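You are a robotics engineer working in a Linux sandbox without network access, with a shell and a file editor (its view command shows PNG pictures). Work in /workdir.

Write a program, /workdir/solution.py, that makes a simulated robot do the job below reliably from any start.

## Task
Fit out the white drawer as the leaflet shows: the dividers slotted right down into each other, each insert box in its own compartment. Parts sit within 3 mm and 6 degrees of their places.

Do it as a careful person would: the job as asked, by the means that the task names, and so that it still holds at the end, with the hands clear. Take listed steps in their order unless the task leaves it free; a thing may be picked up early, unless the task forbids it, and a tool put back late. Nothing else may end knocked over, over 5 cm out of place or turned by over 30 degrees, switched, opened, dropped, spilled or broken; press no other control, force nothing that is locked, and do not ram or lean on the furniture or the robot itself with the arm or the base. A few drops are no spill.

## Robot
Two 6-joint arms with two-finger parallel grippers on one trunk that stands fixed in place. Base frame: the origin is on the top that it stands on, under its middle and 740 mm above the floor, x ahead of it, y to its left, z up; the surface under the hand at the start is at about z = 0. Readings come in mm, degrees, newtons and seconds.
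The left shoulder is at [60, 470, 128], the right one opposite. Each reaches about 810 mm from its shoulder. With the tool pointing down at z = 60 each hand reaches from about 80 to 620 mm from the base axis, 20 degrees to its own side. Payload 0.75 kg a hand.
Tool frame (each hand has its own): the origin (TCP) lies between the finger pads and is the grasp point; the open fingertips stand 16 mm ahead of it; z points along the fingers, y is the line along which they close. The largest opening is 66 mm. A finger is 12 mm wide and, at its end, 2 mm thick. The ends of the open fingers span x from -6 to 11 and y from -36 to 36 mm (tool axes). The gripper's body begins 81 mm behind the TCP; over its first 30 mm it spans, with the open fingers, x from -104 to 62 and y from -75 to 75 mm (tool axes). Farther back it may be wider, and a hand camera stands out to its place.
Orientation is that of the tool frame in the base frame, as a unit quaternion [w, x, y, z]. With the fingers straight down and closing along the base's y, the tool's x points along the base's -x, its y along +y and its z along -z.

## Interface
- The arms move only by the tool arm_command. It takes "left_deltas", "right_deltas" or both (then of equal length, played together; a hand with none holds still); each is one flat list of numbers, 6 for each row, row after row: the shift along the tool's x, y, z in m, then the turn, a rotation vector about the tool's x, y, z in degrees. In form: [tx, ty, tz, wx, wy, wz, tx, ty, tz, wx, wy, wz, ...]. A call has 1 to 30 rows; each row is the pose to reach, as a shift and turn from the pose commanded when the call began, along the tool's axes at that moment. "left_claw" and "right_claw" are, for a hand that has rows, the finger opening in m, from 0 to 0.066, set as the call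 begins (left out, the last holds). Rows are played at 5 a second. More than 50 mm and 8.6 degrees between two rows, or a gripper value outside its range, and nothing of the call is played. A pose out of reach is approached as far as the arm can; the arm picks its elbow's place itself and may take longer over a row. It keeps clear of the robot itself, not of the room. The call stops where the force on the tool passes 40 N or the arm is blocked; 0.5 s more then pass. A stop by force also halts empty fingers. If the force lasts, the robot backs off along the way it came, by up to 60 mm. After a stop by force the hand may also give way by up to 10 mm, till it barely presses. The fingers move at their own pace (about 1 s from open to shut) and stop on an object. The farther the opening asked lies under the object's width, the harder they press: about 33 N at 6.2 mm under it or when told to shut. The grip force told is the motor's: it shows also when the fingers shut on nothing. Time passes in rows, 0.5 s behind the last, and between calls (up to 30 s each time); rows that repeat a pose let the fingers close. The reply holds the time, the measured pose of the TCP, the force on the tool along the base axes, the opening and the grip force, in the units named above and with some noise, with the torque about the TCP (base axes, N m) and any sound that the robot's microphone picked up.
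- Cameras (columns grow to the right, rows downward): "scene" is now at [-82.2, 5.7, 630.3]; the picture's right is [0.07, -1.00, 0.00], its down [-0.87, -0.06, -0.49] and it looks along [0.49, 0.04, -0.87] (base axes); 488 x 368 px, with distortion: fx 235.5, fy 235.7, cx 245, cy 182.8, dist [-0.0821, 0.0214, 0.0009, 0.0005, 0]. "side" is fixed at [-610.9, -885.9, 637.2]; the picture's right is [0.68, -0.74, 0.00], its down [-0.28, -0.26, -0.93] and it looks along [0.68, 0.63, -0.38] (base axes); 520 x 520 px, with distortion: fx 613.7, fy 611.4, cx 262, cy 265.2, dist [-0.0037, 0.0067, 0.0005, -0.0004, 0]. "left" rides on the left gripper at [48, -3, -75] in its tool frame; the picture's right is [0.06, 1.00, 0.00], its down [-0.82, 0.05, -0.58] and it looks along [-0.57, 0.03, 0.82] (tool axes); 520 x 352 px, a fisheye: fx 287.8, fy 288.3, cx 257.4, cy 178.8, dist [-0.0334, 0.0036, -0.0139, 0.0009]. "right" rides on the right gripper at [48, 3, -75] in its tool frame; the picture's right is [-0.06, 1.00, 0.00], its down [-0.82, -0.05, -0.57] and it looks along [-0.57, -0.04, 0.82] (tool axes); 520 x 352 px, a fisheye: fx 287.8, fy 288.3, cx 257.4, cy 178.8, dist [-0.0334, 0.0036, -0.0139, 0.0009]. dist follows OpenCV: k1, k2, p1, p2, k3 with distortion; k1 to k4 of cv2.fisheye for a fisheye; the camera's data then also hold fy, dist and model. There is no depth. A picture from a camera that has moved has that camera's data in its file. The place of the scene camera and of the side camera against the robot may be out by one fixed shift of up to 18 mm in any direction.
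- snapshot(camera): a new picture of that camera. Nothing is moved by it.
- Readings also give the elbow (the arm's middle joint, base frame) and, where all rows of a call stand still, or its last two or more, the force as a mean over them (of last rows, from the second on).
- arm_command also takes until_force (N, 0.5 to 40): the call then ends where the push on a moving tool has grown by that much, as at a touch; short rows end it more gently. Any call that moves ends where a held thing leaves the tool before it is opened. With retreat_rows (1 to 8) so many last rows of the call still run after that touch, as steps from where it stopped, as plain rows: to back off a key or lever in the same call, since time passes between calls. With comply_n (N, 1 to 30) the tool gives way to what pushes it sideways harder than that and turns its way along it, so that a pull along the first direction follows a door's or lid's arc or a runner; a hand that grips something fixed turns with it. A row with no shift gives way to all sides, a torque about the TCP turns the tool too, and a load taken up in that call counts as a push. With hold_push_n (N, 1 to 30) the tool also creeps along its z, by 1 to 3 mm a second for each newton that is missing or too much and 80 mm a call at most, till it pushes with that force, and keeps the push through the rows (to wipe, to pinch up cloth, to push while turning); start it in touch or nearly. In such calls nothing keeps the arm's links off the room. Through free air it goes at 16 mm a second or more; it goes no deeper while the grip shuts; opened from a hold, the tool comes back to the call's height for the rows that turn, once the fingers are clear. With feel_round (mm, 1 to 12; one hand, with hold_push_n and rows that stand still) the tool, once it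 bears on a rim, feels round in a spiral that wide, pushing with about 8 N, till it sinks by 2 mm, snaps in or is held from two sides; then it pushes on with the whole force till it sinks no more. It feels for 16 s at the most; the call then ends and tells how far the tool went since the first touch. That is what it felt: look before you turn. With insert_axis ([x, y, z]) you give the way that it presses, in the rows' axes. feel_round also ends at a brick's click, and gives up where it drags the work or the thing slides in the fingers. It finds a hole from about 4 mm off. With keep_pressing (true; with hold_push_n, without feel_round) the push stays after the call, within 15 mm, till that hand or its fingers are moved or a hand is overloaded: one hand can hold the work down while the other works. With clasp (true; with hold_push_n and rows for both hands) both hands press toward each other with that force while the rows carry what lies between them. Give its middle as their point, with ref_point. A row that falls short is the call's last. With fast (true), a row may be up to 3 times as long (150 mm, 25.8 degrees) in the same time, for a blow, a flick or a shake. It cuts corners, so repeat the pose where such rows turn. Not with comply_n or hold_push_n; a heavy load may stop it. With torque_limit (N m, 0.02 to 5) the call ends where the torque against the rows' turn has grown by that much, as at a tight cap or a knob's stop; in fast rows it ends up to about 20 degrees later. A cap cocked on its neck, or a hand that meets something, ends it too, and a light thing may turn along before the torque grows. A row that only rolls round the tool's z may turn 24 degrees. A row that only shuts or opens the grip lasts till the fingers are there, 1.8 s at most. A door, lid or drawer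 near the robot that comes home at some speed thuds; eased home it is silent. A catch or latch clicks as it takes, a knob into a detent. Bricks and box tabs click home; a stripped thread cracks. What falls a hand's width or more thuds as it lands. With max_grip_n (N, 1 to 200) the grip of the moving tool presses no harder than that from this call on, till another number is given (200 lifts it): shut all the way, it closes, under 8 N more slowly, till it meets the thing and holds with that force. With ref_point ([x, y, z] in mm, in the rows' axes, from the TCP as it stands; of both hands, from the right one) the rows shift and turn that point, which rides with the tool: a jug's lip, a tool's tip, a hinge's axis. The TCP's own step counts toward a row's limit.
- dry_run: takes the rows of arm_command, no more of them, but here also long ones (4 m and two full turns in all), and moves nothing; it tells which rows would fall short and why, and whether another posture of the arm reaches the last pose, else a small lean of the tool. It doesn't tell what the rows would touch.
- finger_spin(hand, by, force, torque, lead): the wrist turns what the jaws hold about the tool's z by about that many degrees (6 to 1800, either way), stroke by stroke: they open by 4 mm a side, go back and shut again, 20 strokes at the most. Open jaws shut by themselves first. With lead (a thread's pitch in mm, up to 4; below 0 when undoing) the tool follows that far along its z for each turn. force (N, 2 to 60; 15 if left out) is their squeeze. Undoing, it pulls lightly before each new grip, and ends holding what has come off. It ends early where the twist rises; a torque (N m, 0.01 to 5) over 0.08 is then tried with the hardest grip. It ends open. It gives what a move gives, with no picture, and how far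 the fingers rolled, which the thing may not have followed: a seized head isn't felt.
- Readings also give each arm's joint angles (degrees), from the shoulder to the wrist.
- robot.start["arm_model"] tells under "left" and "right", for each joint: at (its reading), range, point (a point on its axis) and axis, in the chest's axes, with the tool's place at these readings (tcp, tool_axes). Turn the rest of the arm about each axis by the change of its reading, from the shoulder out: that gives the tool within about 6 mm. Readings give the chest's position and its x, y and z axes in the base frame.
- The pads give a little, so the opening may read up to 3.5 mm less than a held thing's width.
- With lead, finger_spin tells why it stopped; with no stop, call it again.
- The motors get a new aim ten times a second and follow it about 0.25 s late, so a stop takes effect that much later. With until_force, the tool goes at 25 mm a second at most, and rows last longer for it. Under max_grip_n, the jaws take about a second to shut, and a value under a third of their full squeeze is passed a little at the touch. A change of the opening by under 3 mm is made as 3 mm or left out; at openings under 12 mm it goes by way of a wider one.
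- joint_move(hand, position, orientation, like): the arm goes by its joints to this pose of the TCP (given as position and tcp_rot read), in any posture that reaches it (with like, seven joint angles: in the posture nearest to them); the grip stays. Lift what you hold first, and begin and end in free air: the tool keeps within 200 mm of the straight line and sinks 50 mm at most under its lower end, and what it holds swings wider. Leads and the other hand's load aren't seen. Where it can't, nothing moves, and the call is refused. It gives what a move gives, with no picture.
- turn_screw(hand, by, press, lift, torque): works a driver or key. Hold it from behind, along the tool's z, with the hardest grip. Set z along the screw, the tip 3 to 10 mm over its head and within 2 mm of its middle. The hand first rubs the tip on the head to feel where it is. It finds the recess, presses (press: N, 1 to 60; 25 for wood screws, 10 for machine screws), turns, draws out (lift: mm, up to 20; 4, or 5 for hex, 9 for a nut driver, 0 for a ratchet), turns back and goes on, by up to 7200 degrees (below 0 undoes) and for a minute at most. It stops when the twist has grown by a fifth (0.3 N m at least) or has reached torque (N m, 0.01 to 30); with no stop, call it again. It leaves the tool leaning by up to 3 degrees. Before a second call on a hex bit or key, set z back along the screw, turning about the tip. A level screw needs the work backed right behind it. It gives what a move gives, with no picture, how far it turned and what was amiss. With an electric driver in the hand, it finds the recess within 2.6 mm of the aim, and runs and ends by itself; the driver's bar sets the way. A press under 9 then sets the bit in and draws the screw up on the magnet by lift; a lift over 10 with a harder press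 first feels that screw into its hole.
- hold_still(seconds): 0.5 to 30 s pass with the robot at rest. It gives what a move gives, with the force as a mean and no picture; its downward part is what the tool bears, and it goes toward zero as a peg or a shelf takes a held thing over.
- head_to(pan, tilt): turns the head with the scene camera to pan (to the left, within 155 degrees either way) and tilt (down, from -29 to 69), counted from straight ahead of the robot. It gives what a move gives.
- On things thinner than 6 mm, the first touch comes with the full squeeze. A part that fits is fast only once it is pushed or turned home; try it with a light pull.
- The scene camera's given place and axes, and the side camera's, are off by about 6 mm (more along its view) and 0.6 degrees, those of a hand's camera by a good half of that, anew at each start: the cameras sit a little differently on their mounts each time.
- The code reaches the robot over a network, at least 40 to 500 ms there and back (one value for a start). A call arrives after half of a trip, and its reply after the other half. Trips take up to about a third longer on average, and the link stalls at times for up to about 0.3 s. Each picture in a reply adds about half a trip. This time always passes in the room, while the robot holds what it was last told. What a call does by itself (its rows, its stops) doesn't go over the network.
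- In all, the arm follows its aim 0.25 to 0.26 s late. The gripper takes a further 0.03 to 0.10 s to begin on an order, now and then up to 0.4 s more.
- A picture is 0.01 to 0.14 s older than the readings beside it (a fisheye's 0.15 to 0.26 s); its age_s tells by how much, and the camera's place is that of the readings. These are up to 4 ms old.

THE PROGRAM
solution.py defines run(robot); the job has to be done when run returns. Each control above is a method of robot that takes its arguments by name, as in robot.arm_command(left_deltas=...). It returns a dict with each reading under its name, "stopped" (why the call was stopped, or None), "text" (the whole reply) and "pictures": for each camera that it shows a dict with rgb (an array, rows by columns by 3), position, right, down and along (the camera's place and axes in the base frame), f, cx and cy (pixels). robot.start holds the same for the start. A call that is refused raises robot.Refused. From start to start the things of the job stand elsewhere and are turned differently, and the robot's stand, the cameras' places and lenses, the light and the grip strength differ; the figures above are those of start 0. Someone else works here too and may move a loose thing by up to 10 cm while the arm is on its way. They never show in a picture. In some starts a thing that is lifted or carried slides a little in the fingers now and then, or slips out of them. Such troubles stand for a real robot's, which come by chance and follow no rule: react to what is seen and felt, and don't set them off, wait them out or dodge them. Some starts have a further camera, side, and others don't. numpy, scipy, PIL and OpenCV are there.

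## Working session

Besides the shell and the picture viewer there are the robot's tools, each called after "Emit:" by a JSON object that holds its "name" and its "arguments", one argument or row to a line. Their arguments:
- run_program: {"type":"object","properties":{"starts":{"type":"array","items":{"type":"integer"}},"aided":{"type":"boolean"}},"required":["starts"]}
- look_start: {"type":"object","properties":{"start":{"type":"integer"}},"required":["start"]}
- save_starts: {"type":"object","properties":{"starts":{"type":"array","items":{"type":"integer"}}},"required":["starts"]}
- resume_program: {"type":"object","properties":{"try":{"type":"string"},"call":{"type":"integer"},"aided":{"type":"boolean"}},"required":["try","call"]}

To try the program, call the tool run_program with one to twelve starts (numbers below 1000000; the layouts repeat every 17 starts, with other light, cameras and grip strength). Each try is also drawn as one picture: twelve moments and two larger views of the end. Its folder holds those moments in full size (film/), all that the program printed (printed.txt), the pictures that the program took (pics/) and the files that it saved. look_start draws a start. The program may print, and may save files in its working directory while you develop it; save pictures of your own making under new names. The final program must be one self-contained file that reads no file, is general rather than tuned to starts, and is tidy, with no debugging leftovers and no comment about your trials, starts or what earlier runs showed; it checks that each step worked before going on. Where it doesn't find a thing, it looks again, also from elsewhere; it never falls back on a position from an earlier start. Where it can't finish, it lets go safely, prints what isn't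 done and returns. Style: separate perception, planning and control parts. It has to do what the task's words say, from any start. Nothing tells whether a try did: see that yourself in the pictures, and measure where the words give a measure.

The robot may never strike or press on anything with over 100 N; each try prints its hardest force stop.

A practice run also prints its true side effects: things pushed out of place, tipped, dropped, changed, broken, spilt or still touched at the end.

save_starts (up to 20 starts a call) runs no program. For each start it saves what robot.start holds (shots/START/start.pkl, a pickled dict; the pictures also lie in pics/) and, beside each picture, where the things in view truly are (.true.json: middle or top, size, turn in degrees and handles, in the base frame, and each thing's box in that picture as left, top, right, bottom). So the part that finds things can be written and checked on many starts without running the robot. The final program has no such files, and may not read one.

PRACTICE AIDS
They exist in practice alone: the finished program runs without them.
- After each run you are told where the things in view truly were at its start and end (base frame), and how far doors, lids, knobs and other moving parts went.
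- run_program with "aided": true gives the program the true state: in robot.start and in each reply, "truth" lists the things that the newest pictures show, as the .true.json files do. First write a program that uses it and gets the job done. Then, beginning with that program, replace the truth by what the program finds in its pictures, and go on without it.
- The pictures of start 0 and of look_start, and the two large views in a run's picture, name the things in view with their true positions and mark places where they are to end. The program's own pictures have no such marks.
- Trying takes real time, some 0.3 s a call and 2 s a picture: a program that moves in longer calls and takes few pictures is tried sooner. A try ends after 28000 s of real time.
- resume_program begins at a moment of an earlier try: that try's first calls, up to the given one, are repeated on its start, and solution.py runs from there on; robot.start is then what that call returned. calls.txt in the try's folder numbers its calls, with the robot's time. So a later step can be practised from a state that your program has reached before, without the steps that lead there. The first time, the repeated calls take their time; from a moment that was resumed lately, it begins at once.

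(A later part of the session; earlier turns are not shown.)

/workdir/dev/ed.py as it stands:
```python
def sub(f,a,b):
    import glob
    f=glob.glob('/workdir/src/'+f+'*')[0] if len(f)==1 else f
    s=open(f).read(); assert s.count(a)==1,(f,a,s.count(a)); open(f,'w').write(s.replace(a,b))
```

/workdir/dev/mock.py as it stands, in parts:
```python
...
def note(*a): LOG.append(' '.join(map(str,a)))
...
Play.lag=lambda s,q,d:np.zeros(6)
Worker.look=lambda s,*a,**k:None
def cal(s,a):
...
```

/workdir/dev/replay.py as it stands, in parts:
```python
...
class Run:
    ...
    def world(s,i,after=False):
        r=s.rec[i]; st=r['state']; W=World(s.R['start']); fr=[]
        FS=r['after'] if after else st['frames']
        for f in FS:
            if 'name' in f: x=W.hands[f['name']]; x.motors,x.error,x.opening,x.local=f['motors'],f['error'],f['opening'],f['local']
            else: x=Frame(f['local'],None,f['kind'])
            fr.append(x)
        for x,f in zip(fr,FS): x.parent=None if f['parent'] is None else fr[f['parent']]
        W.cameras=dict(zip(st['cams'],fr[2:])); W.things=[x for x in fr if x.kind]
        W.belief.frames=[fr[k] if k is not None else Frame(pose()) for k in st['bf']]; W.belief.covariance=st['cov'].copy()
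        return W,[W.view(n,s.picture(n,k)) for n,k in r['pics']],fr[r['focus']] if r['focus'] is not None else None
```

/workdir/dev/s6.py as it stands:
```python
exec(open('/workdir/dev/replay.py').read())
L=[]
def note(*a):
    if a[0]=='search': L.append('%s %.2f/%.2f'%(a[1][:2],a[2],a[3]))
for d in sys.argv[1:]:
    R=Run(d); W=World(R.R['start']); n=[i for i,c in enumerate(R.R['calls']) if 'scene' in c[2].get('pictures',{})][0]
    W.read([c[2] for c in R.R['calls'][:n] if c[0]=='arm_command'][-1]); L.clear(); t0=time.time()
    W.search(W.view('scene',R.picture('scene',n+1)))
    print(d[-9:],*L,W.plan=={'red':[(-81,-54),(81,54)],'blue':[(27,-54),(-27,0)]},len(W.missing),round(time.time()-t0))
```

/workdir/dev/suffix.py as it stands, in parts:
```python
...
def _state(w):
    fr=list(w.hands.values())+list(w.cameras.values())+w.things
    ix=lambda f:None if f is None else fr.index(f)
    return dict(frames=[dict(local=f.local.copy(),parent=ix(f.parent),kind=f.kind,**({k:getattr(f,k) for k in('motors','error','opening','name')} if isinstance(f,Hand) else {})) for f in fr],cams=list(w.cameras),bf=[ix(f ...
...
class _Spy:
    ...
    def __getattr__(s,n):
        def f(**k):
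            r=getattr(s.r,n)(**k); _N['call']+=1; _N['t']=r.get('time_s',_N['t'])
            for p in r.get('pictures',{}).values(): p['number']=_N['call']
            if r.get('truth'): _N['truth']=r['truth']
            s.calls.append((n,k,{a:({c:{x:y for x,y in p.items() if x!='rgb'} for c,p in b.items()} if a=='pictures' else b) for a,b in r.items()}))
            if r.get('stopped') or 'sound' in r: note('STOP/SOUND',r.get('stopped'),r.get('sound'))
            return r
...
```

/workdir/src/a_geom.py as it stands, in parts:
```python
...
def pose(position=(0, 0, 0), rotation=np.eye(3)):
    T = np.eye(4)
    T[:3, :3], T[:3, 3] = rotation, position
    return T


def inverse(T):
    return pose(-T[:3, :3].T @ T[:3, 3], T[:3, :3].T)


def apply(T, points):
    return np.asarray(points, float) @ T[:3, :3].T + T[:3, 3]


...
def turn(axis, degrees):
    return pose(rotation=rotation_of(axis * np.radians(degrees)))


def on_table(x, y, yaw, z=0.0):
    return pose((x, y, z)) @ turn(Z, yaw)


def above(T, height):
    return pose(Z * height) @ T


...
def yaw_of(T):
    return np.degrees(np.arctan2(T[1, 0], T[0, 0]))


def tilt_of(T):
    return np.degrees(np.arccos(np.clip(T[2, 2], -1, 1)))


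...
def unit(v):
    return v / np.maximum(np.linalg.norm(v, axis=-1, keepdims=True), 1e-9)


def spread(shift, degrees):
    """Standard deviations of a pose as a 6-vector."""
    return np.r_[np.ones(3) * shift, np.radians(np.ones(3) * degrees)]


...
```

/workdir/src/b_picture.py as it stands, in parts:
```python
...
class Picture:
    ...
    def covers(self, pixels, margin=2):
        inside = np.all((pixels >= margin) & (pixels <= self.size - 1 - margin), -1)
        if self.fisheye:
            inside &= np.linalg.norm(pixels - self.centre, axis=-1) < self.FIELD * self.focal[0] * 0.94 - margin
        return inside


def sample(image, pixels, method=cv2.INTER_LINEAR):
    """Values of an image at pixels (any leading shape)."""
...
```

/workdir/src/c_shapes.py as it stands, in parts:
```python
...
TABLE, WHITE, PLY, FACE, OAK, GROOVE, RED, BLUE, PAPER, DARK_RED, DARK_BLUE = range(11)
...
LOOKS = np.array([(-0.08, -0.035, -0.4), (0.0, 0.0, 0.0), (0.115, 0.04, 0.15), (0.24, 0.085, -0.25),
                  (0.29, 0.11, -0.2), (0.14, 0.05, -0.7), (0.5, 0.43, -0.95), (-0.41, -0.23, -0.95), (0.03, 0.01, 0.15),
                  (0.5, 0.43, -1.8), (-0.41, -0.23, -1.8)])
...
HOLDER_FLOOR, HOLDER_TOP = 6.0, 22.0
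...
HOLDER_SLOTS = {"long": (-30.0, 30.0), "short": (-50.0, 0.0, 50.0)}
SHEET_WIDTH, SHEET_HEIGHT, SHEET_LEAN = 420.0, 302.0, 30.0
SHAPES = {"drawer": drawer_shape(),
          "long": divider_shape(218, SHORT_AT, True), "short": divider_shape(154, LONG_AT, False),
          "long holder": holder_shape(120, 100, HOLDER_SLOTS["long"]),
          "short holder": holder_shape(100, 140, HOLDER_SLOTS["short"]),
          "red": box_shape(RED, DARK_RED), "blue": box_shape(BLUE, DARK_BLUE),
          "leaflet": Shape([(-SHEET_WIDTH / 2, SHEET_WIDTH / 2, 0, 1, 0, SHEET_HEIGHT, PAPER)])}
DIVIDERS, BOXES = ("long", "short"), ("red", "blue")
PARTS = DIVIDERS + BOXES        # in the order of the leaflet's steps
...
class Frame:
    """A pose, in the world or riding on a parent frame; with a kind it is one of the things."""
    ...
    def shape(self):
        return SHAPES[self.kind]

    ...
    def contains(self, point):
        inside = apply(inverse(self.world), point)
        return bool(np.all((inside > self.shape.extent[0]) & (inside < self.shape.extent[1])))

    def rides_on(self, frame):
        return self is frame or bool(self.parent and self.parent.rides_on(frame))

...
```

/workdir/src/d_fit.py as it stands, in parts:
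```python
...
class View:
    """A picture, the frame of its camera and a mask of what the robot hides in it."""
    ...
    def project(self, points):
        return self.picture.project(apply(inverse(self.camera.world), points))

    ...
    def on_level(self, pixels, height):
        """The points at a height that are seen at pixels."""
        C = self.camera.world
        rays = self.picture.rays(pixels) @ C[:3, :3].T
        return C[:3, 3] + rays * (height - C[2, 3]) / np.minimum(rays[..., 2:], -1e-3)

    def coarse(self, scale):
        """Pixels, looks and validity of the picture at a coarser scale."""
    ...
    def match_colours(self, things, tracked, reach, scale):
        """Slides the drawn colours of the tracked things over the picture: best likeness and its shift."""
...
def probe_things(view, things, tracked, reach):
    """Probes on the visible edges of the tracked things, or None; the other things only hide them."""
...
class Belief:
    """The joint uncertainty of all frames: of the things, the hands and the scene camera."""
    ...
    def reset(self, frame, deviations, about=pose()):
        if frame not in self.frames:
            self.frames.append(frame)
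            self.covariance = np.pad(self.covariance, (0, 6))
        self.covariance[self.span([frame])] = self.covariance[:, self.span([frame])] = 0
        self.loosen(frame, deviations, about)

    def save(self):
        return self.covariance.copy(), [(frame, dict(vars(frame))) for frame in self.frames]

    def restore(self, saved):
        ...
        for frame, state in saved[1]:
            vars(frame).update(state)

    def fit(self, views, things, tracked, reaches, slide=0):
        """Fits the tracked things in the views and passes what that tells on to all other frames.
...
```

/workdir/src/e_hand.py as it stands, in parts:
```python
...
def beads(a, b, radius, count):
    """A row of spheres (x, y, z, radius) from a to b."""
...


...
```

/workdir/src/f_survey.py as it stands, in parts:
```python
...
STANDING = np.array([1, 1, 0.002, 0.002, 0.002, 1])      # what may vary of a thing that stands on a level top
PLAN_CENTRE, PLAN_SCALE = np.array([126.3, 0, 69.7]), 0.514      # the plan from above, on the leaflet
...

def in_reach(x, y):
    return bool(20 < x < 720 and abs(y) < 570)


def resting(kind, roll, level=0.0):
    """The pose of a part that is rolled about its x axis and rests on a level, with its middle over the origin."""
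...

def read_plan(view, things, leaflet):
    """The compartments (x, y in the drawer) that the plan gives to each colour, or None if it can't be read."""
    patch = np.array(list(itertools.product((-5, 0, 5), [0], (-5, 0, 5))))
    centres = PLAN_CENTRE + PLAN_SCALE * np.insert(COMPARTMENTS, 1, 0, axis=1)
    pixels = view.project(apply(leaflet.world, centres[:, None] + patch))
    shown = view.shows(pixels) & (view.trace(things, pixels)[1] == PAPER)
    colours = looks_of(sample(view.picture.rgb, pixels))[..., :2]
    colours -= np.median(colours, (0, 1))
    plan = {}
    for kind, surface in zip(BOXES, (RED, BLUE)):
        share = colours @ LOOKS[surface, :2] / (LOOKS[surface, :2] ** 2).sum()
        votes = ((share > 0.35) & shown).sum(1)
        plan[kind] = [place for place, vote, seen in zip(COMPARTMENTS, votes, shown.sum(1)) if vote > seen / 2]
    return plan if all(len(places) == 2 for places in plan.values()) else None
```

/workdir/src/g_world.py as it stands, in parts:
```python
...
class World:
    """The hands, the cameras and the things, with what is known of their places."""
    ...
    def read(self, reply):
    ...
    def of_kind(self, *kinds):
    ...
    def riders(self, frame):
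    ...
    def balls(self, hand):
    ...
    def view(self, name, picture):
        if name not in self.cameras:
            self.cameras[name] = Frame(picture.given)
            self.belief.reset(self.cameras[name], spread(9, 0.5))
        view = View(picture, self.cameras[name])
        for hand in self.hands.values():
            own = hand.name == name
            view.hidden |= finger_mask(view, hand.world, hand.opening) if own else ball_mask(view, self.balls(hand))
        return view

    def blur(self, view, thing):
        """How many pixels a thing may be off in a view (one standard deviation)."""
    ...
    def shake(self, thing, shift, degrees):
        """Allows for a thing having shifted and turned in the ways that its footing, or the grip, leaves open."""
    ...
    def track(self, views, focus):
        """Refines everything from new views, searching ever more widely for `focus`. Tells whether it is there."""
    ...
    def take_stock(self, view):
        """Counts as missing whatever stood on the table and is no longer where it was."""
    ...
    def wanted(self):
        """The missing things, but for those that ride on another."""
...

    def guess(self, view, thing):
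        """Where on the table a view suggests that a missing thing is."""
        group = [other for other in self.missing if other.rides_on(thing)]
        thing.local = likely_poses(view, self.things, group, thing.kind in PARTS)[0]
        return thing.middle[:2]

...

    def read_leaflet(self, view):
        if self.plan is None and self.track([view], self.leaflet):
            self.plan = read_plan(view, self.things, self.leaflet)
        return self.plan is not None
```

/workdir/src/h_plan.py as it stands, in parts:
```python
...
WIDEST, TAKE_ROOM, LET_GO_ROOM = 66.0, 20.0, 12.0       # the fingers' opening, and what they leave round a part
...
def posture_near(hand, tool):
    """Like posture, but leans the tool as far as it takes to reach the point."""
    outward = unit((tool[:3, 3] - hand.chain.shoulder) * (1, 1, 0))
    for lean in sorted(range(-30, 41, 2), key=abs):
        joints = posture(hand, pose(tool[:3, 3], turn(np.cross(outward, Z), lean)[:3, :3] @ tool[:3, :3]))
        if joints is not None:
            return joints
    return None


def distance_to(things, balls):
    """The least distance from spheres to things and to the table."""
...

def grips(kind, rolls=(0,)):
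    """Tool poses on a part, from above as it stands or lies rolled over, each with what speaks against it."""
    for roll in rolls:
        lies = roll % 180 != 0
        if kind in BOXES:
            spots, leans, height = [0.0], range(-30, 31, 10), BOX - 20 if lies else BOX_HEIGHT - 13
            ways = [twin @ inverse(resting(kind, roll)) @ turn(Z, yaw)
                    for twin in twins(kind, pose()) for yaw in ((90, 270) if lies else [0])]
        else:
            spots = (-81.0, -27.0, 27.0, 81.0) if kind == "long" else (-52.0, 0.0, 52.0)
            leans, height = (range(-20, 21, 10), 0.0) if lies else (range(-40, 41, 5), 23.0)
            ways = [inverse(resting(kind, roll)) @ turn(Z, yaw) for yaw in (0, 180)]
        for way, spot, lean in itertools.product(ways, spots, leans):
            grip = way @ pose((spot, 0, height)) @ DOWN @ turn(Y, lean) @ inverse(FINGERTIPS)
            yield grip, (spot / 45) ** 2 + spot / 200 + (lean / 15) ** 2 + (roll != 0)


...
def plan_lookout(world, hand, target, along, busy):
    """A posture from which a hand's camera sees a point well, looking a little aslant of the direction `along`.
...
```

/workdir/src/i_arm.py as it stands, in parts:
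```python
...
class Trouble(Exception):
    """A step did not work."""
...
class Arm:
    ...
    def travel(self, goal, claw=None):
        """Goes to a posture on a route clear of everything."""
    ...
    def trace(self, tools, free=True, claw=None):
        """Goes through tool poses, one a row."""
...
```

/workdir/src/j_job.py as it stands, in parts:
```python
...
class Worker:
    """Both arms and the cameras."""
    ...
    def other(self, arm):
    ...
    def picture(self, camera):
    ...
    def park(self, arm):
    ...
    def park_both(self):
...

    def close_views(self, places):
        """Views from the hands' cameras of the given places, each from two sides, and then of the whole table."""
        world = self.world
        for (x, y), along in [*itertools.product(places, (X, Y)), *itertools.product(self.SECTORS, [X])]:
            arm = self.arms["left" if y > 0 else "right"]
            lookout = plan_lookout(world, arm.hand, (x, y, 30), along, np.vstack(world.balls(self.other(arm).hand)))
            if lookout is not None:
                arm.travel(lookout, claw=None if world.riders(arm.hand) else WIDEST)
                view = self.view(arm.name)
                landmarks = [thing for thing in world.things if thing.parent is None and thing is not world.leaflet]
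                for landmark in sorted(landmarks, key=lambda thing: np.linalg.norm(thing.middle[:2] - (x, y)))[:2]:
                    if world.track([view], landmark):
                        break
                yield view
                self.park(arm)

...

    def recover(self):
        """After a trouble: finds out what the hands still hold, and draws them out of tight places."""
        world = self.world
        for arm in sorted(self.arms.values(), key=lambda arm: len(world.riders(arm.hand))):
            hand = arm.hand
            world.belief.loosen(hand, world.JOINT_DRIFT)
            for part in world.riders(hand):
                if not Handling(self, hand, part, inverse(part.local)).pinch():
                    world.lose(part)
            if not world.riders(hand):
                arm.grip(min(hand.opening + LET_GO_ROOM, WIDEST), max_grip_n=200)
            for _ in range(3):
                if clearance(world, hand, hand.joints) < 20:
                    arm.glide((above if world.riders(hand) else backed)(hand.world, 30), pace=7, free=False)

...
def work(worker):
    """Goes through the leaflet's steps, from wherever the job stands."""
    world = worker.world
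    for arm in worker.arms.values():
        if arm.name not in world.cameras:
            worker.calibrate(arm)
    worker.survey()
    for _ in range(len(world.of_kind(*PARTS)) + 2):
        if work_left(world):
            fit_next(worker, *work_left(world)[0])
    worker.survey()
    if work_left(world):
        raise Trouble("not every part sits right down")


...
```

View /workdir/view/m.png

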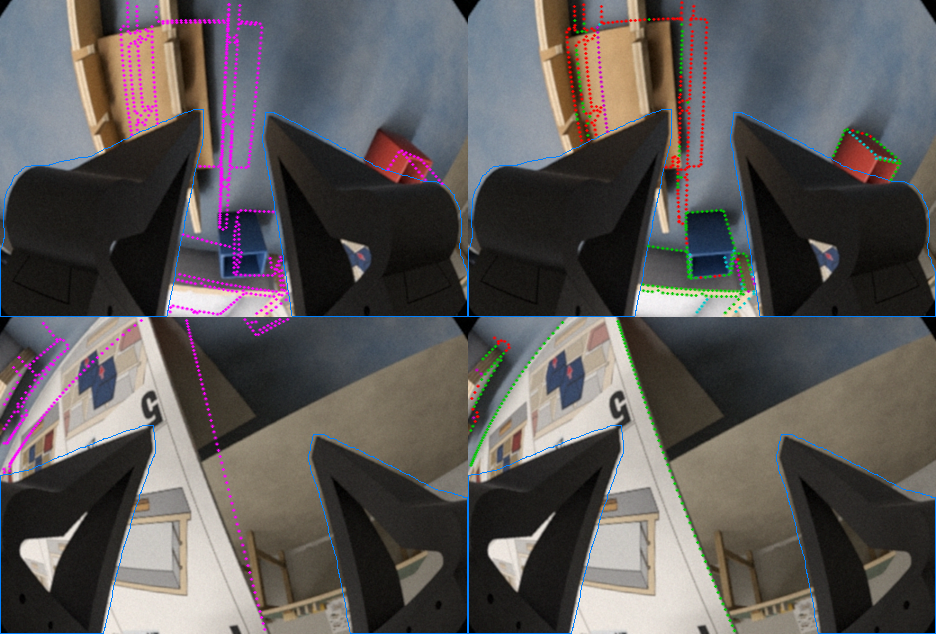

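```bash
cd /workdir && python - <<'EOF'
exec(open('dev/ed.py').read())
s=open('src/f_survey.py').read()
head=s[:s.index('def in_reach')]; tail=s[s.index('def read_plan'):]
head=head.rstrip('\n')+'''
# For the things that stand on the table: the turns worth trying.
TURNS = {"drawer": range(0, 360, 15), "leaflet": range(-135, -44, 15), "long holder": range(0, 180, 15),
         "short holder": range(0, 180, 15), "red": range(0, 90, 30), "blue": range(0, 90, 30)}


'''
mid='''def in_reach(points):
    return (np.abs(np.asarray(points)[..., :2] - (370, 0)) < (350, 570)).all(-1)


def explained(view, things):
    """Mask of the pixels that show known things, but for the leaflet's foot: things may stand before that."""
    pixels = view.coarse(2)[0]
    distance, surface, _ = view.trace(things, pixels)
    low = distance > np.linalg.norm(view.on_level(pixels, 15.0) - view.camera.world[:3, 3], axis=-1)
    mask = np.isfinite(distance) & ~((surface == PAPER) & low)
    return cv2.dilate(cv2.resize(mask.astype(np.uint8), tuple(view.picture.size)), np.ones((3, 3), np.uint8))


def standing_poses(view, others, group):
    """The poses on the table of group[0], with what rides on it, in which the colours match a view best."""
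    root, things, yaws = group[0], others + group, TURNS[group[0].kind]
    stance, scale = turn(X, -SHEET_LEAN * (root.kind == "leaflet")), 2 if root.kind in BOXES else 4
    rest = View(view.picture, view.camera, view.hidden | explained(view, others))

    def slid(x, y, yaw, seen, drawn, reach, scale):
        root.local = on_table(x, y, yaw) @ stance
        likeness, shift = seen.match_colours(drawn, group, reach, scale)
        step = view.on_level(view.project(root.middle) + shift, root.middle[2]) - root.middle
        taken = any(other.contains(root.middle + step) for other in others if other.kind == root.kind)
        return likeness * (in_reach(root.middle + step) and not taken), x + step[0], y + step[1], yaw

    seeds, places = view.on_level(view.coarse(72)[0], 30.0).reshape(-1, 3), []
    for _, x, y, _ in sorted(slid(x, y, yaw, rest, group, 48, scale) for x, y, _ in seeds[in_reach(seeds)] for yaw in yaws)[::-1]:
        if len(places) < 8 and all(np.hypot(x - place[0], y - place[1]) > 60 for place in places):
            places.append((x, y))
    spots = [max(slid(x, y, yaw, view, things, 16, scale) for yaw in yaws) for x, y in places]
    spots = [max(slid(x, y, yaw + way * yaws.step / 3, view, things, 8, scale // 2) for way in (-1, 0, 1))
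             for _, x, y, yaw in spots]
    return [on_table(x, y, yaw + way) @ stance for _, x, y, yaw in spots for way in range(0, yaws.stop - yaws.start, 180)]


class Traces:
    """Where views show a part's colour that no known thing explains, and how the part could lie there."""

    CELL, CORNER, CELLS = 2.0, np.array([0, -600]), (380, 600)       # the relief of the table

    def __init__(self, views, things, kind):
        self.kind, self.size = kind, np.ptp(SHAPES[kind].extent, axis=0)
        self.centring = pose(-SHAPES[kind].extent.mean(0))
        self.points, self.areas = map(np.vstack, zip(*self._skin()))
        self.maps = [(view, *self._evidence(view, things)) for view in views]
        cells = np.stack(np.meshgrid(*map(np.arange, self.CELLS)), -1) * self.CELL + self.CORNER
        relief = np.zeros(cells.shape[:2], np.float32)
        for thing in things:
            sky, T = thing.middle * (1, 1, 0) + 1e4 * Z, inverse(thing.world)
            near = np.linalg.norm(cells - sky[:2], axis=-1) < np.linalg.norm(np.ptp(thing.shape.extent, axis=0)) / 2
            rays = unit(np.insert(cells[near], 2, 0, axis=1) - sky)
            heights = sky[2] + rays[:, 2] * thing.shape.cast(apply(T, sky), rays @ T[:3, :3].T)[0]
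            relief[near] = np.maximum(relief[near], heights)
        self.relief = cv2.erode(relief, np.ones((3, 3)))

    def _skin(self):
        """Points over each face of the part's outline block, with the area and the normal that each stands for."""
        for axis, side in itertools.product(range(3), (-1, 1)):
            ticks = [((np.arange(count) + 0.5) / count - 0.5) * size for size, count in zip(self.size, self.size // 12 + 1)]
            ticks[axis] = [side * self.size[axis] / 2]
            points = np.array(list(itertools.product(*ticks)))
            yield points, np.tile(side * np.eye(3)[axis] * self.size.prod() / self.size[axis] / len(points), (len(points), 1))

    def _evidence(self, view, things):
        """For each pixel: up to 1 for the part's colour, down to -1 for another, 0 for no telling; and the free depth."""
        pixels, looks, shown = view.coarse(2)
        distance, surface, _ = view.trace(things, pixels)
        valid = (shown > 0) & (surface != PAPER) & in_reach(view.on_level(pixels, 20.0))
        cast = np.median((looks - LOOKS[surface])[valid], 0) if valid.any() else 0
        unlike = np.linalg.norm((looks - cast)[..., None, :2] - LOOKS[:, :2], axis=-1)
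        own = np.isin(range(len(LOOKS)), np.append(SHAPES[self.kind].surfaces, [OAK] * (self.kind in DIVIDERS)))
        evidence = np.clip((unlike[..., ~own].min(-1) - unlike[..., own].min(-1)) / 0.1, -1, 1)
        known = cv2.dilate(own[surface].astype(np.uint8), np.ones((3, 3)))
        return np.float32(np.minimum(evidence, 1.0 - known) * valid), np.float32(np.minimum(distance, 1e4))

    def _placed(self, poses):
        return np.einsum("nij,pj->npi", poses[:, :3, :3], self.points) + poses[:, None, :3, 3]

    def score(self, poses):
        """The area of unexplained colour that the part would explain, for poses of its middle."""
        points, areas, total = self._placed(poses), np.einsum("nij,pj->npi", poses[:, :3, :3], self.areas), 0
        for view, evidence, depth in self.maps:
            sight, pixels = view.camera.world[:3, 3] - points, (view.project(points) - 0.5) / 2
            distance = np.linalg.norm(sight, axis=-1)
            shown = (distance < sample(depth, pixels, cv2.INTER_NEAREST) + 5) & view.picture.covers(2 * pixels)
            total = total + (np.maximum((areas * sight).sum(-1), 0) / distance * shown * sample(evidence, pixels)).sum(1)
        return total / len(self.maps)

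    def hover(self, poses):
        """How far the part would be over what lies beneath it."""
        points = self._placed(poses)
        return (points[..., 2] - sample(self.relief, (points[..., :2] - self.CORNER) / self.CELL, cv2.INTER_NEAREST)).min(1)

    def poses(self, nests):
        """The likeliest poses, from a random search that also starts at the poses `nests`."""
        dice, spots = np.random.default_rng(0), []
        for view, evidence, _ in self.maps:
            weight = np.maximum(cv2.blur(evidence, (2, 2)), 1e-3).ravel().astype(float) ** 3
            spots.append(view.on_level(dice.choice(view.coarse(2)[0].reshape(-1, 2), 2500, p=weight / weight.sum()), 25.0))
        spots = np.vstack(spots)
        angles = dice.uniform(0, 180, (len(spots), 3)) * (1, 0, 1)
        angles[::2, 2] = 90 * np.round(angles[::2, 2] / 90)
        along = Rotation.from_euler("ZYX", angles, degrees=True).apply(X) * (self.size[0] - 30)
        states = np.c_[(spots + along * dice.uniform(-0.5, 0.5, (len(spots), 1)))[:, :2], angles]

        def laid(states):
            poses = np.tile(pose(), (len(states), 1, 1))
            poses[:, :3, :3], poses[:, :2, 3] = Rotation.from_euler("ZYX", states[:, 2:], degrees=True).as_matrix(), states[:, :2]
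            poses[:, 2, 3] = -self.hover(poses)
            return poses

        states = np.vstack([states[np.argsort(-self.score(laid(states)))[:80]]]
                           + [(*nest[:2, 3], yaw_of(nest), 0, 0) for nest in nests])
        for stride in np.geomspace(14, 1, 14):
            steps = dice.normal(0, stride, (12, *states.shape)) * (dice.random((12, *states.shape)) < 0.6)
            tries = np.r_[[states], states + steps * (1, 1, 100 / self.size[0], 60 / self.size[0], 2.5)]
            scores = self.score(laid(tries.reshape(-1, 5))).reshape(tries.shape[:2])
            states = tries[scores.argmax(0), np.arange(len(states))]
        kept = []
        for new in laid(states)[np.argsort(-scores.max(0))]:
            if len(kept) < 4 and all(cdist(*self._placed(np.array([new, old]))).min(1).max() > 14 for old in kept):
                kept.append(new)
        flips = [turn(X, 0), turn(X, 180)] + [turn(axis, way) for axis in (X, Y) for way in (-90, 90)] * (self.kind in BOXES)
        return [middle @ flip @ self.centring for middle in kept for flip in flips]


def best_fit(belief, views, others, group, candidates, doubt, weigh=lambda place: 1.0):
    """Fits group[0], with what rides on it, from each candidate pose: the best one's merit, support and belief."""
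    root, things = group[0], others + group
    start, results = belief.save(), [(0.0, 0.0, None)]
    for root.local in candidates:
        belief.reset(root, doubt, inverse(root.local) @ on_table(*root.middle[:2], yaw_of(root.local), root.middle[2]))
        support = belief.fit(views, things, group, (14, 10, 6, 3, 3) if views[0].picture.fisheye else (8, 4, 3, 3)).support()
        likeness = np.mean([view.match_colours(things, group, 0, 1 + view.picture.fisheye)[0] for view in views])
        results.append((support * likeness * weigh(root.local), support, belief.save()))
        belief.restore(start)
    return max(results, key=lambda result: result[0])


def find_standing(belief, views, others, group):
    """The belief with group[0] and its riders at their place on the table, or None if they aren't seen."""
    kind = group[0].kind
    merit, support, found = best_fit(belief, views, others, group, standing_poses(views[0], others, group),
                                     spread(8, TURNS[kind].step / 3) * STANDING)
    note('search', kind, merit, support)
    return found if support > 0.78 and merit > (0.25 if kind == "leaflet" else 0.45) else None


def find_fallen(belief, views, others, part, nests):
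    """The same for a part that may lie any way up, on anything."""
    traces = Traces(views, others, part.kind)
    candidates = traces.poses(nests)
    most = traces.score(candidates @ inverse(traces.centring)).max()

    def weigh(place):
        middle = (place @ inverse(traces.centring))[None]
        return np.clip(traces.score(middle)[0] / most + 0.3, 0, 1) * (abs(traces.hover(middle)[0]) < 25)

    merit, support, found = best_fit(belief, views, others, [part], candidates if most > 100 else [], spread(5, 7), weigh)
    note('search', part.kind, merit, support, most)
    return found if support > 0.7 and merit > 0.4 else None


'''
open('src/f_survey.py','w').write(head+mid+tail)

s=open('src/g_world.py').read()
s=s[:s.index('    def guess(')]+'''    def nests(self, part):
        """Poses that a part readily falls into."""
        return [holder.world @ pose((0, y, HOLDER_FLOOR))
                for holder in self.of_kind(part.kind + " holder") for y in HOLDER_SLOTS[part.kind]]

    def guess(self, view, part):
        """Where a view suggests that a missing part is."""
        return apply(Traces([view], self.things, part.kind).poses(self.nests(part))[0], part.shape.extent.mean(0))

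    def search(self, views, thing, fallen=False):
        """Looks for a missing thing, with what rides on it, and tells whether it is found."""
        group = [other for other in self.missing if other.rides_on(thing)]
        found = (find_fallen(self.belief, views, self.things, thing, self.nests(thing)) if fallen
                 else find_standing(self.belief, views, self.things, group))
        if found:
            self.belief.restore(found)
            self.things += group
            self.missing = [other for other in self.missing if other not in group]
            self.shake(thing, 2.0 * fallen, 2.0 * fallen)
            note('! found' if fallen else 'found', thing.kind, thing.middle, yaw_of(thing.world), tilt_of(thing.world))
        return bool(found)

'''+s[s.index('    def read_leaflet'):]
open('src/g_world.py','w').write(s)
sub('g','spread(9, 0.5))','spread(10, 0.6))')
sub('h','''def grips(kind''','''def resting(kind, roll):
    """The pose of a part that is rolled about its x axis and rests on the table, with its middle over the origin."""
    rolled = turn(X, roll) @ pose(-SHAPES[kind].extent.mean(0))
    return above(rolled, -apply(rolled, SHAPES[kind].corners)[:, 2].min())


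def grips(kind''')
sub('h','''        if joints is not None:
            aslant''','''        if joints is not None and distance_to([world.leaflet], beads(camera[:3, 3], target, 10, 12)[:-2]) > 0:
            aslant''')
s=open('src/j_job.py').read()
s=s[:s.index('    def close_views(')]+'''    def look_over(self, place, along=X):
        """The view of a place on the table from the nearer hand's camera, or None; the hand gets its bearings from it."""
        world, arm = self.world, self.arms["left" if place[1] > 0 else "right"]
        self.park(self.other(arm))
        lookout = plan_lookout(world, arm.hand, (*place[:2], 30), along, np.vstack(world.balls(self.other(arm).hand)))
        if lookout is None:
            return None
        arm.travel(lookout, claw=None if world.riders(arm.hand) else WIDEST)
        view = self.view(arm.name)
        landmarks = [thing for thing in world.things if thing.parent is None and thing is not world.leaflet]
        landmarks.sort(key=lambda thing: np.linalg.norm(thing.middle[:2] - place[:2]) + 150 * (thing.kind in PARTS))
        any(world.track([view], landmark) for landmark in landmarks[:3])
        return view

    def close_views(self, places):
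        """Views of the given places, each from two sides, and then of the whole table."""
        for place, along in [*itertools.product(filter(in_reach, places), (X, Y)), *itertools.product(self.SECTORS, [X])]:
            view = self.look_over(place, along)
            if view:
                yield view

    def survey(self):
        """Finds all things and the plan: in the overview where it can, else from close by."""
        world = self.world
        self.park_both()
        overview, first_time = self.view("scene"), not world.things
        world.take_stock(overview)
        for thing in world.wanted():
            if first_time or thing.kind not in PARTS:
                world.search([overview], thing)
        for thing in world.wanted():
            places = [world.guess(overview, thing), thing.middle] if thing.kind in PARTS else []
            any(world.search([view, overview], thing, fallen=thing.kind in PARTS) for view in self.close_views(places))
        if world.leaflet in world.things and not world.read_leaflet(overview):
            any(map(world.read_leaflet, self.close_views([apply(world.leaflet.world, PLAN_CENTRE - 60 * Y)])))
        if world.drawer in world.missing or world.plan is None:
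            raise Trouble("the drawer or the leaflet's plan is not found")

'''+s[s.index('    def recover('):]
open('src/j_job.py','w').write(s)
sub('j','''    worker.survey()
    for _ in range(len''','''    worker.survey()
    for side in (-1, 1):
        worker.look_over((world.drawer.middle[0], side * 120))
    for _ in range(len''')
sub('/workdir/dev/mock.py','Worker.look=','Worker.look_over=Worker.look=')
sub('/workdir/dev/s6.py',"W.search(W.view('scene',R.picture('scene',n+1)))","v=W.view('scene',R.picture('scene',n+1)); [W.search([v],t) for t in W.wanted()]; W.read_leaflet(v)")
sub('/workdir/dev/replay.py',"W.things=[x for x in fr if x.kind]","W.things=[x for x in fr if x.kind]; W.missing=[]; W.drawer,W.leaflet=[(W.of_kind(k)+[None])[0] for k in('drawer','leaflet')]")
EOF
(python dev/s6.py runs/011_start{0,1,3,4,5,7,8,9} runs/012_start{22,26} > /tmp/a.txt &  python dev/s6.py runs/011_start1? runs/010_start{13,2,6} runs/012_start{11,16,28} > /tmp/b.txt; wait; cat /tmp/a.txt /tmp/b.txt | sed 's/0\././g')
```

```text
11_start0 dr .82/.99 le .59/.99 lo .90/.99 sh .86/.98 re .85/.96 bl .79/.96 re .84/.96 bl .80/.95 True 0 20
11_start1 dr .81/.98 le .61/.99 lo .92/.99 sh .87/.99 re .86/.97 bl .79/.96 re .84/.96 bl .78/.96 True 0 20
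11_start3 dr .80/.99 le .44/.99 lo .91/.99 sh .87/.96 re .85/.97 bl .79/.96 re .82/.96 bl .79/.96 True 0 15
11_start4 dr .84/.99 le .43/.97 lo .90/.98 sh .88/.99 re .84/.96 bl .81/.96 re .83/.95 bl .76/.95 True 0 14
11_start5 dr .80/.99 le .53/.99 lo .83/.93 sh .87/.98 re .85/.96 bl .80/.96 re .83/.95 bl .79/.95 True 0 15
11_start7 dr .79/.98 le .38/.99 lo .91/.99 sh .87/.97 re .84/.96 bl .80/.96 re .82/.96 bl .67/.87 True 0 19
11_start8 dr .80/.99 le .55/.99 lo .89/.99 sh .85/.99 re .85/.96 bl .80/.96 re .85/.96 bl .77/.96 True 0 24
11_start9 dr .84/.99 le .59/.98 lo .89/.98 sh .87/.97 re .86/.96 bl .78/.96 re .86/.96 bl .78/.93 True 0 16
2_start22 dr .83/.99 le .37/.99 lo .86/.94 sh .88/.98 re .86/.96 bl .81/.96 re .82/.93 bl .80/.96 True 0 16
2_start26 dr .84/.98 le .58/.98 lo .88/.96 sh .89/.99 re .87/.96 bl .78/.96 re .86/.96 bl .78/.96 True 0 17
1_start10 dr .77/.99 le .35/.99 lo .89/.98 sh .87/.99 re .85/.97 bl .80/.96 re .83/.95 bl .79/.96 True 0 20
1_start12 dr .83/.99 le .39/.98 lo .93/.99 sh .89/.99 re .87/.97 bl .80/.96 re .85/.97 bl .79/.97 True 0 22
1_start14 dr .83/.99 le .43/.97 lo .88/.97 sh .89/.98 re .86/.97 bl .78/.96 re .84/.97 bl .76/.97 True 0 23
1_start15 dr .68/.96 le .60/.99 lo .91/.98 sh .87/.99 re .84/.96 bl .77/.96 re .84/.96 bl .64/.77 True 1 20
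0_start13 dr .71/.97 le .44/.96 lo .91/.99 sh .86/.97 re .86/.96 bl .81/.97 re .82/.93 bl .81/.96 True 0 26
10_start2 dr .81/.99 le .40/.97 lo .89/.97 sh .88/.99 re .83/.96 bl .78/.96 re .81/.96 bl .72/.91 True 0 22
10_start6 dr .80/.98 le .43/.99 lo .92/.99 sh .88/.98 re .82/.93 bl .78/.96 re .82/.96 bl .77/.96 True 0 16
2_start11 dr .74/.98 le .39/.96 lo .91/.99 sh .89/.99 re .84/.96 bl .78/.93 re .83/.96 bl .83/.96 True 0 15
2_start16 dr .82/.99 le .49/.99 lo .92/.99 sh .86/.97 re .85/.97 bl .67/.90 re .84/.97 bl .63/.79 True 0 18
2_start28 dr .73/.98 le .38/.96 lo .88/.96 sh .87/.99 re .85/.96 bl .79/.94 re .76/.89 bl .83/.96 True 0 15
```

```bash
cd /workdir && python - <<'EOF'
exec(open('dev/ed.py').read())
sub('f','''    return [on_table(x, y, yaw + way) @ stance for _, x, y, yaw in spots for way in range(0, yaws.stop - yaws.start, 180)]''','''    lookalikes = yaws if root.kind in BOXES else (0, 180) if root.kind == "drawer" else [0]
    return [on_table(x, y, yaw + way) @ stance for _, x, y, yaw in spots for way in lookalikes]''')
sub('/workdir/dev/suffix.py','''_pinit=''','''_srch=World.search
def _sr(self,views,thing,fallen=False):
    st,fr=_state(self); ok=_srch(self,views,thing,fallen)
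    if fallen:
        names=[[n for n,c in self.cameras.items() if c is v.camera][0] for v in views]
        _REC.append(dict(state=st,after=st['frames'],focus=None,search=thing.kind,masks=[np.packbits(v.hidden>0) for v in views],pics=[(n,getattr(v.picture,'number',0)) for n,v in zip(names,views)],truth=_N['truth'],found=thing.world if ok else None))
        note('SEARCH',len(_REC)-1,ok)
    return ok
World.search=_sr
_pinit=''')
sub('/workdir/dev/suffix.py','''        def f(**k):
''','''        def f(**k):
            if _tm.time()-_N.setdefault('t0',_tm.time())>_N.get('limit',1800): raise RuntimeError('dev time limit')
''')
EOF
cat > dev/f1.py <<'EOF'
exec(open('/workdir/dev/replay.py').read())
def note(*a): print(*[round(float(x),2) if isinstance(x,(float,np.floating)) else x for x in a],end=' | ')
def wire(v,thing,size=150):
    im=np.clip(v.picture.rgb[...,::-1],0,255).astype(np.uint8); c=v.project(thing.middle); r=max(np.abs(v.project(apply(thing.world,thing.shape.corners))-c).max()*1.4,20); s=size/r
    M=np.array([[s,0,size-s*c[0]],[0,s,size-s*c[1]]]); im=cv2.warpAffine(im,M,(2*size,2*size),flags=cv2.INTER_CUBIC)
    p=probe_things(v,W.things+[thing]*(thing not in W.things),[thing],3)
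    for u in (p.pixels if p else []): cv2.circle(im,tuple(((M@[*u,1])*16).astype(int)),16,(255,0,255),-1,cv2.LINE_AA,4)
    return im
def case(R,i,kind=None):
    global W
    W,views,_=R.world(i,True); r=R.rec[i]
    if kind:
        n=[k for k,c in enumerate(R.R['calls'][:r['pics'][0][1]]) if 'scene' in c[2].get('pictures',{})][-1]; views.append(View(R.picture('scene',n+1),W.cameras['scene']))
    else:
        kind=r['search']
        for v,m in zip(views,r['masks']): v.hidden=np.unpackbits(m)[:v.hidden.size].reshape(v.hidden.shape)
    part=Frame(pose(),kind=kind); W.belief.reset(part,spread(1,1)); W.missing=[part]; t0=time.time()
    print(R.d[5:],i,end=' '); 
    if not W.search(views,part,True): part.local=Traces(views,W.things,kind).poses(W.nests(part))[0]
    print('%.0fs'%(time.time()-t0))
    return np.hstack([wire(v,part,SZ) for v in views])
SZ=110
if __name__=='__main__':
    ims=[]
    for a in sys.argv[1:]:
        d,i,*k=a.split(':'); R=Run('runs/'+d)
        for j in ([int(x) for x in i.split(',')] if i else [j for j,r in enumerate(R.rec) if 'search' in r]): ims.append(case(R,j,*k))
    while len(ims)%3: ims.append(ims[0]*0)
    cv2.imwrite('view/m.png',np.vstack([np.hstack(ims[k:k+3]) for k in range(0,len(ims),3)]))
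EOF
grep -A3 -m1 TROUBLE runs/012_start{10,11,16}/log.txt | grep -E "LOOK|HARD" | cut -c1-80
```

```text
runs/012_start10/log.txt-[64 162s] LOOK 17 blue sup 0.95 all 0.97 blur 9.0; l[ 1
runs/012_start11/log.txt-[382 716s] LOOK 129 short holder sup 0.94 all 0.95 blur
runs/012_start16/log.txt-[335 617s] LOOK 111 long holder sup 0.93 all 0.93 blur 
```

```bash
cd /workdir && python dev/f1.py 012_start10:17,18,19,20:long 012_start11:129:blue 012_start16:111:blue
```

```text
012_start10 17 search long 0.22 0.62 4662.69 | 12s
012_start10 18 search long 0.33 0.68 4025.7 | 10s
012_start10 19 search long 0.19 0.56 5256.64 | 10s
012_start10 20 search long 0.12 0.61 3975.69 | 7s
012_start11 129 search blue 0.82 0.97 2712.09 | ! found blue [ 508.3  -245.44   27.03] 131.55 0.96 | 5s
012_start16 111 search blue 0.77 0.95 2976.81 | ! found blue [448.4  234.24  27.4 ] 130.9 1.46 | 5s
```

View /workdir/view/m.png

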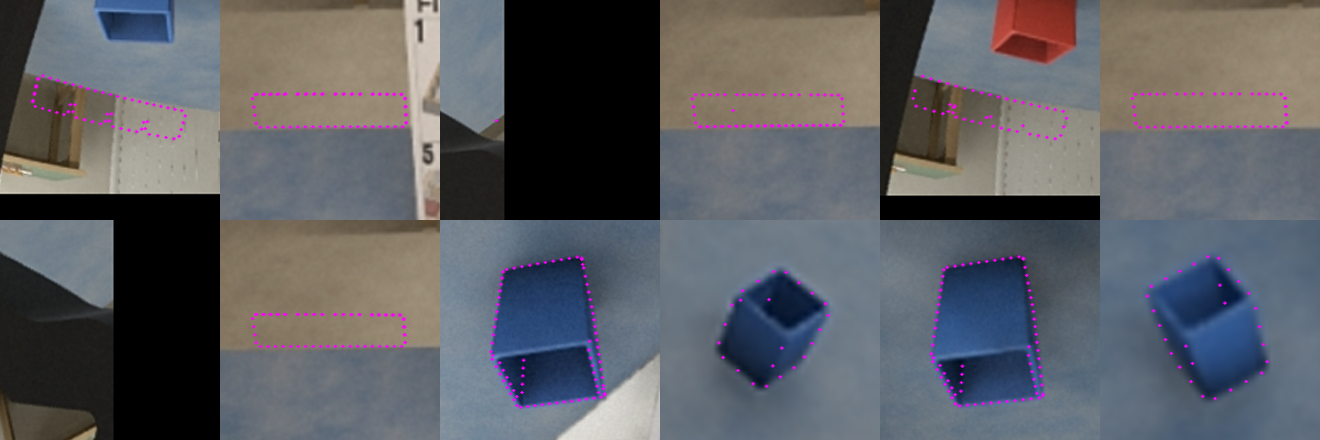

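```bash
cd /workdir && python - <<'EOF'
exec(open('dev/ed.py').read())
s=open('src/f_survey.py').read()
a=s.index('class Traces:'); b=s.index('    def _placed(')
s=s[:a]+'''def colour_evidence(view, things, surfaces):
    """For each pixel of the halved picture, from 1 to -1: how much it is of the colour of one of the surfaces."""
    pixels, looks, shown = view.coarse(2)
    surface = view.trace(things, pixels)[1]
    valid = (shown > 0) & (surface != PAPER) & in_reach(view.on_level(pixels, 0.0))
    cast = np.median((looks - LOOKS[surface])[valid], 0) if valid.any() else 0
    unlike = np.linalg.norm((looks - cast)[..., None, :2] - LOOKS[:, :2], axis=-1)
    own = np.isin(range(len(LOOKS)), surfaces)
    return np.float32(np.clip((unlike[..., ~own].min(-1) - unlike[..., own].min(-1)) / 0.1, -1, 1) * valid)


class Relief:
    """How far the table reaches in an overview, and how high the things on it rise."""

    CELL, CORNER, CELLS = 2.0, np.array([0, -600]), (380, 600)

    def __init__(self, overview, things):
        cells = np.stack(np.meshgrid(*map(np.arange, self.CELLS)), -1) * self.CELL + self.CORNER
        heights, self.top = np.zeros((2, *cells.shape[:2]), np.float32)
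        for thing in things:
            sky, T = thing.middle * (1, 1, 0) + 1e4 * Z, inverse(thing.world)
            near = np.linalg.norm(cells - sky[:2], axis=-1) < np.linalg.norm(np.ptp(thing.shape.extent, axis=0)) / 2
            rays = unit(np.insert(cells[near], 2, 0, axis=1) - sky)
            depth = -rays[:, 2] * thing.shape.cast(apply(T, sky), rays @ T[:3, :3].T)[0]
            heights[near] = np.maximum(heights[near], sky[2] - depth)
        self.heights = cv2.erode(heights, np.ones((3, 3)))
        bare = ndimage.binary_opening(colour_evidence(overview, things, [TABLE]) > 0.2, np.ones((5, 5)))
        points = (overview.on_level(overview.coarse(2)[0][bare], 0.0)[:, :2] - self.CORNER) / self.CELL
        if len(points):
            cv2.fillConvexPoly(self.top, cv2.convexHull(points.astype(np.int32)), 1)

    def _read(self, layer, points):
        return sample(layer, (points[..., :2] - self.CORNER) / self.CELL, cv2.INTER_NEAREST)

    def over_table(self, points):
        return self._read(self.top, points)

    def clearance(self, points):
        return points[..., 2] - self._read(self.heights, points)


class Traces:
    """Where views, the last an overview, show a part's colour that no known thing explains; and how it may lie there."""

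    def __init__(self, views, things, kind):
        self.kind, self.size = kind, np.ptp(SHAPES[kind].extent, axis=0)
        self.centring = pose(-SHAPES[kind].extent.mean(0))
        self.points, self.areas = map(np.vstack, zip(*self._skin()))
        self.relief = Relief(views[-1], things)
        self.maps = [(view, *self._evidence(view, things)) for view in views]

    def _skin(self):
        """Points over each face of the part's outline block, with the area and the normal that each stands for."""
        for axis, side in itertools.product(range(3), (-1, 1)):
            ticks = [((np.arange(count) + 0.5) / count - 0.5) * size for size, count in zip(self.size, self.size // 12 + 1)]
            ticks[axis] = [side * self.size[axis] / 2]
            points = np.array(list(itertools.product(*ticks)))
            yield points, np.tile(side * np.eye(3)[axis] * self.size.prod() / self.size[axis] / len(points), (len(points), 1))

    def _evidence(self, view, things):
        """The colour's evidence, but none for it where known things have that colour too; and their distance."""
        pixels, own = view.coarse(2)[0], np.append(SHAPES[self.kind].surfaces, [OAK] * (self.kind in DIVIDERS))
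        distance, surface, _ = view.trace(things, pixels)
        known = ndimage.binary_dilation(np.isin(surface, own), np.ones((3, 3)))
        evidence = np.minimum(colour_evidence(view, things, own), ~known * self.relief.over_table(view.on_level(pixels, 0.0)))
        return evidence, np.float32(np.minimum(distance, 1e4))

'''+s[b:]
open('src/f_survey.py','w').write(s)
sub('f','''        points = self._placed(poses)
        return (points[..., 2] - sample(self.relief, (points[..., :2] - self.CORNER) / self.CELL, cv2.INTER_NEAREST)).min(1)''','''        return self.relief.clearance(self._placed(poses)).min(1)''')
sub('g','''            self.shake(thing, 2.0 * fallen, 2.0 * fallen)
''','''            if fallen:
                thing.local = above(thing.local, max(0, -apply(thing.local, thing.shape.corners)[:, 2].min()))
                self.shake(thing, 2.0, 2.0)
''')
EOF
python dev/f1.py 012_start10:17,18,19,20,21,22:long
```

```text
012_start10 17 search long 0.87 0.98 925.83 | ! found long [182.16 264.55  28.58] 87.64 0.25 | 8s
012_start10 18 search long 0.78 0.92 714.46 | ! found long [181.87 263.1   29.28] 87.81 179.6 | 5s
012_start10 19 search long 0.88 0.97 1914.17 | ! found long [181.72 263.58  30.17] 87.64 0.76 | 5s
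012_start10 20 search long 0.82 0.92 1522.71 | ! found long [182.05 263.68  29.77] 87.71 179.39 | 5s
012_start10 21 search long 0.86 0.98 692.21 | ! found long [183.15 263.95  28.49] 87.93 179.44 | 7s
012_start10 22 search long 0.88 0.97 1335.05 | ! found long [183.16 263.89  28.76] 87.9 0.39 | 8s
```

View /workdir/view/m.png

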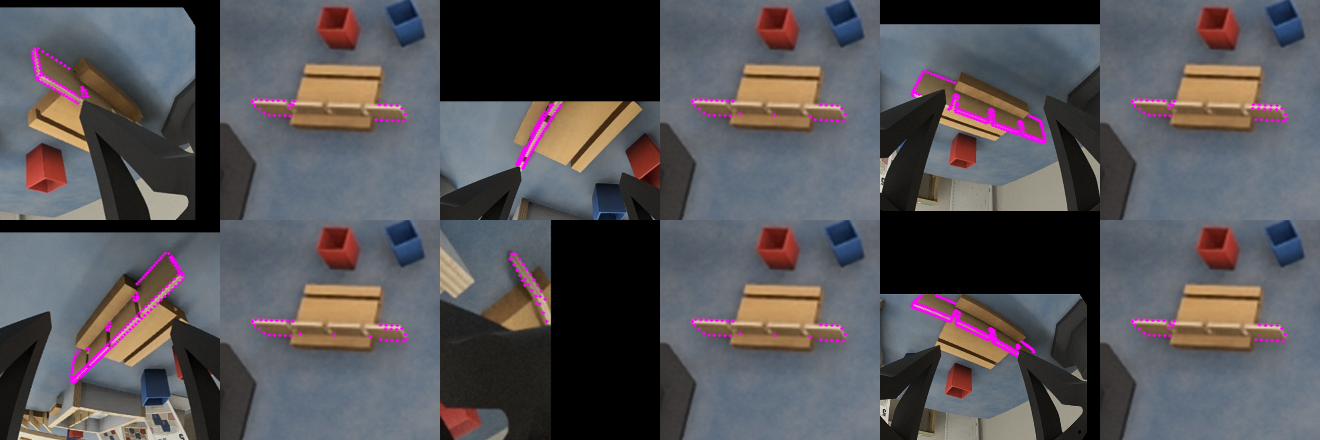

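```bash
cd /workdir && cat > dev/f2.py <<'EOF'
__name__='x'
exec(open('/workdir/dev/f1.py').read())
for a in sys.argv[1:]:
    d,i,*k=a.split(':'); R=Run('runs/'+d)
    for j in ([int(x) for x in i.split(',')] if i else [j for j,r in enumerate(R.rec) if 'search' in r]):
        _bf=Belief.fit; L=[]
        def bf(s,views,things,group,*a,**k):
            f=_bf(s,views,things,group,*a,**k)
            if f.probes:
                t=np.concatenate([p.trust for p in f.probes])
                L.append((f.support(),t@f.matched/(t.sum()+.5),t@f.matched,t@~f.matched,f.score,np.mean([v.match_colours(things,group,0,1)[0] for v in views]),tilt_of(group[0].world)))
            return f
        Belief.fit=bf; case(R,j,*k); Belief.fit=_bf
        for x in sorted(L,key=lambda x:-x[0]*x[5])[:4]: print('    ',np.array(x))
EOF
python dev/f2.py 012_start10:17,19,20,22:long
```

```text
012_start10 17 search long 0.87 0.98 925.83 | ! found long [182.16 264.55  28.58] 87.64 0.25 | 9s
     [  0.99   0.99  53.     0.21 121.     0.85   1.04]
     [ 0.98  0.98 40.74  0.51 96.29  0.85  0.25]
     [ 0.98  0.98 41.03  0.51 95.95  0.85  0.36]
     [  0.98   0.98  43.59   0.51 102.32   0.85   0.6 ]
012_start10 19 search long 0.88 0.97 1914.17 | ! found long [181.72 263.58  30.17] 87.64 0.76 | 9s
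     [  0.97   0.97  95.99   2.51 229.13   0.89   0.76]
     [  0.97   0.97 102.96   2.89 240.55   0.89   0.91]
     [  0.96   0.96  89.43   2.91 210.29   0.89   0.8 ]
     [  0.96   0.96  93.28   3.11 224.03   0.89   0.74]
012_start10 20 search long 0.82 0.92 1522.71 | ! found long [182.05 263.68  29.77] 87.71 179.39 | 7s
     [  0.92   0.91  54.47   4.63 134.71   0.88 179.39]
     [  0.91   0.91  51.26   4.85 126.63   0.88 179.39]
     [  0.9    0.89  80.33   9.07 195.37   0.87   0.4 ]
     [  0.89   0.89  79.7    9.5  195.71   0.87   0.35]
012_start10 22 search long 0.88 0.97 1335.05 | ! found long [183.16 263.89  28.76] 87.9 0.39 | 6s
     [  0.97   0.97  88.93   1.8  212.6    0.88   0.39]
     [  0.97   0.97  89.06   1.8  212.66   0.88   0.31]
     [  0.97   0.97  89.06   1.8  212.25   0.88   0.29]
     [  0.98   0.98  93.72   1.8  221.6    0.88   0.2 ]
```

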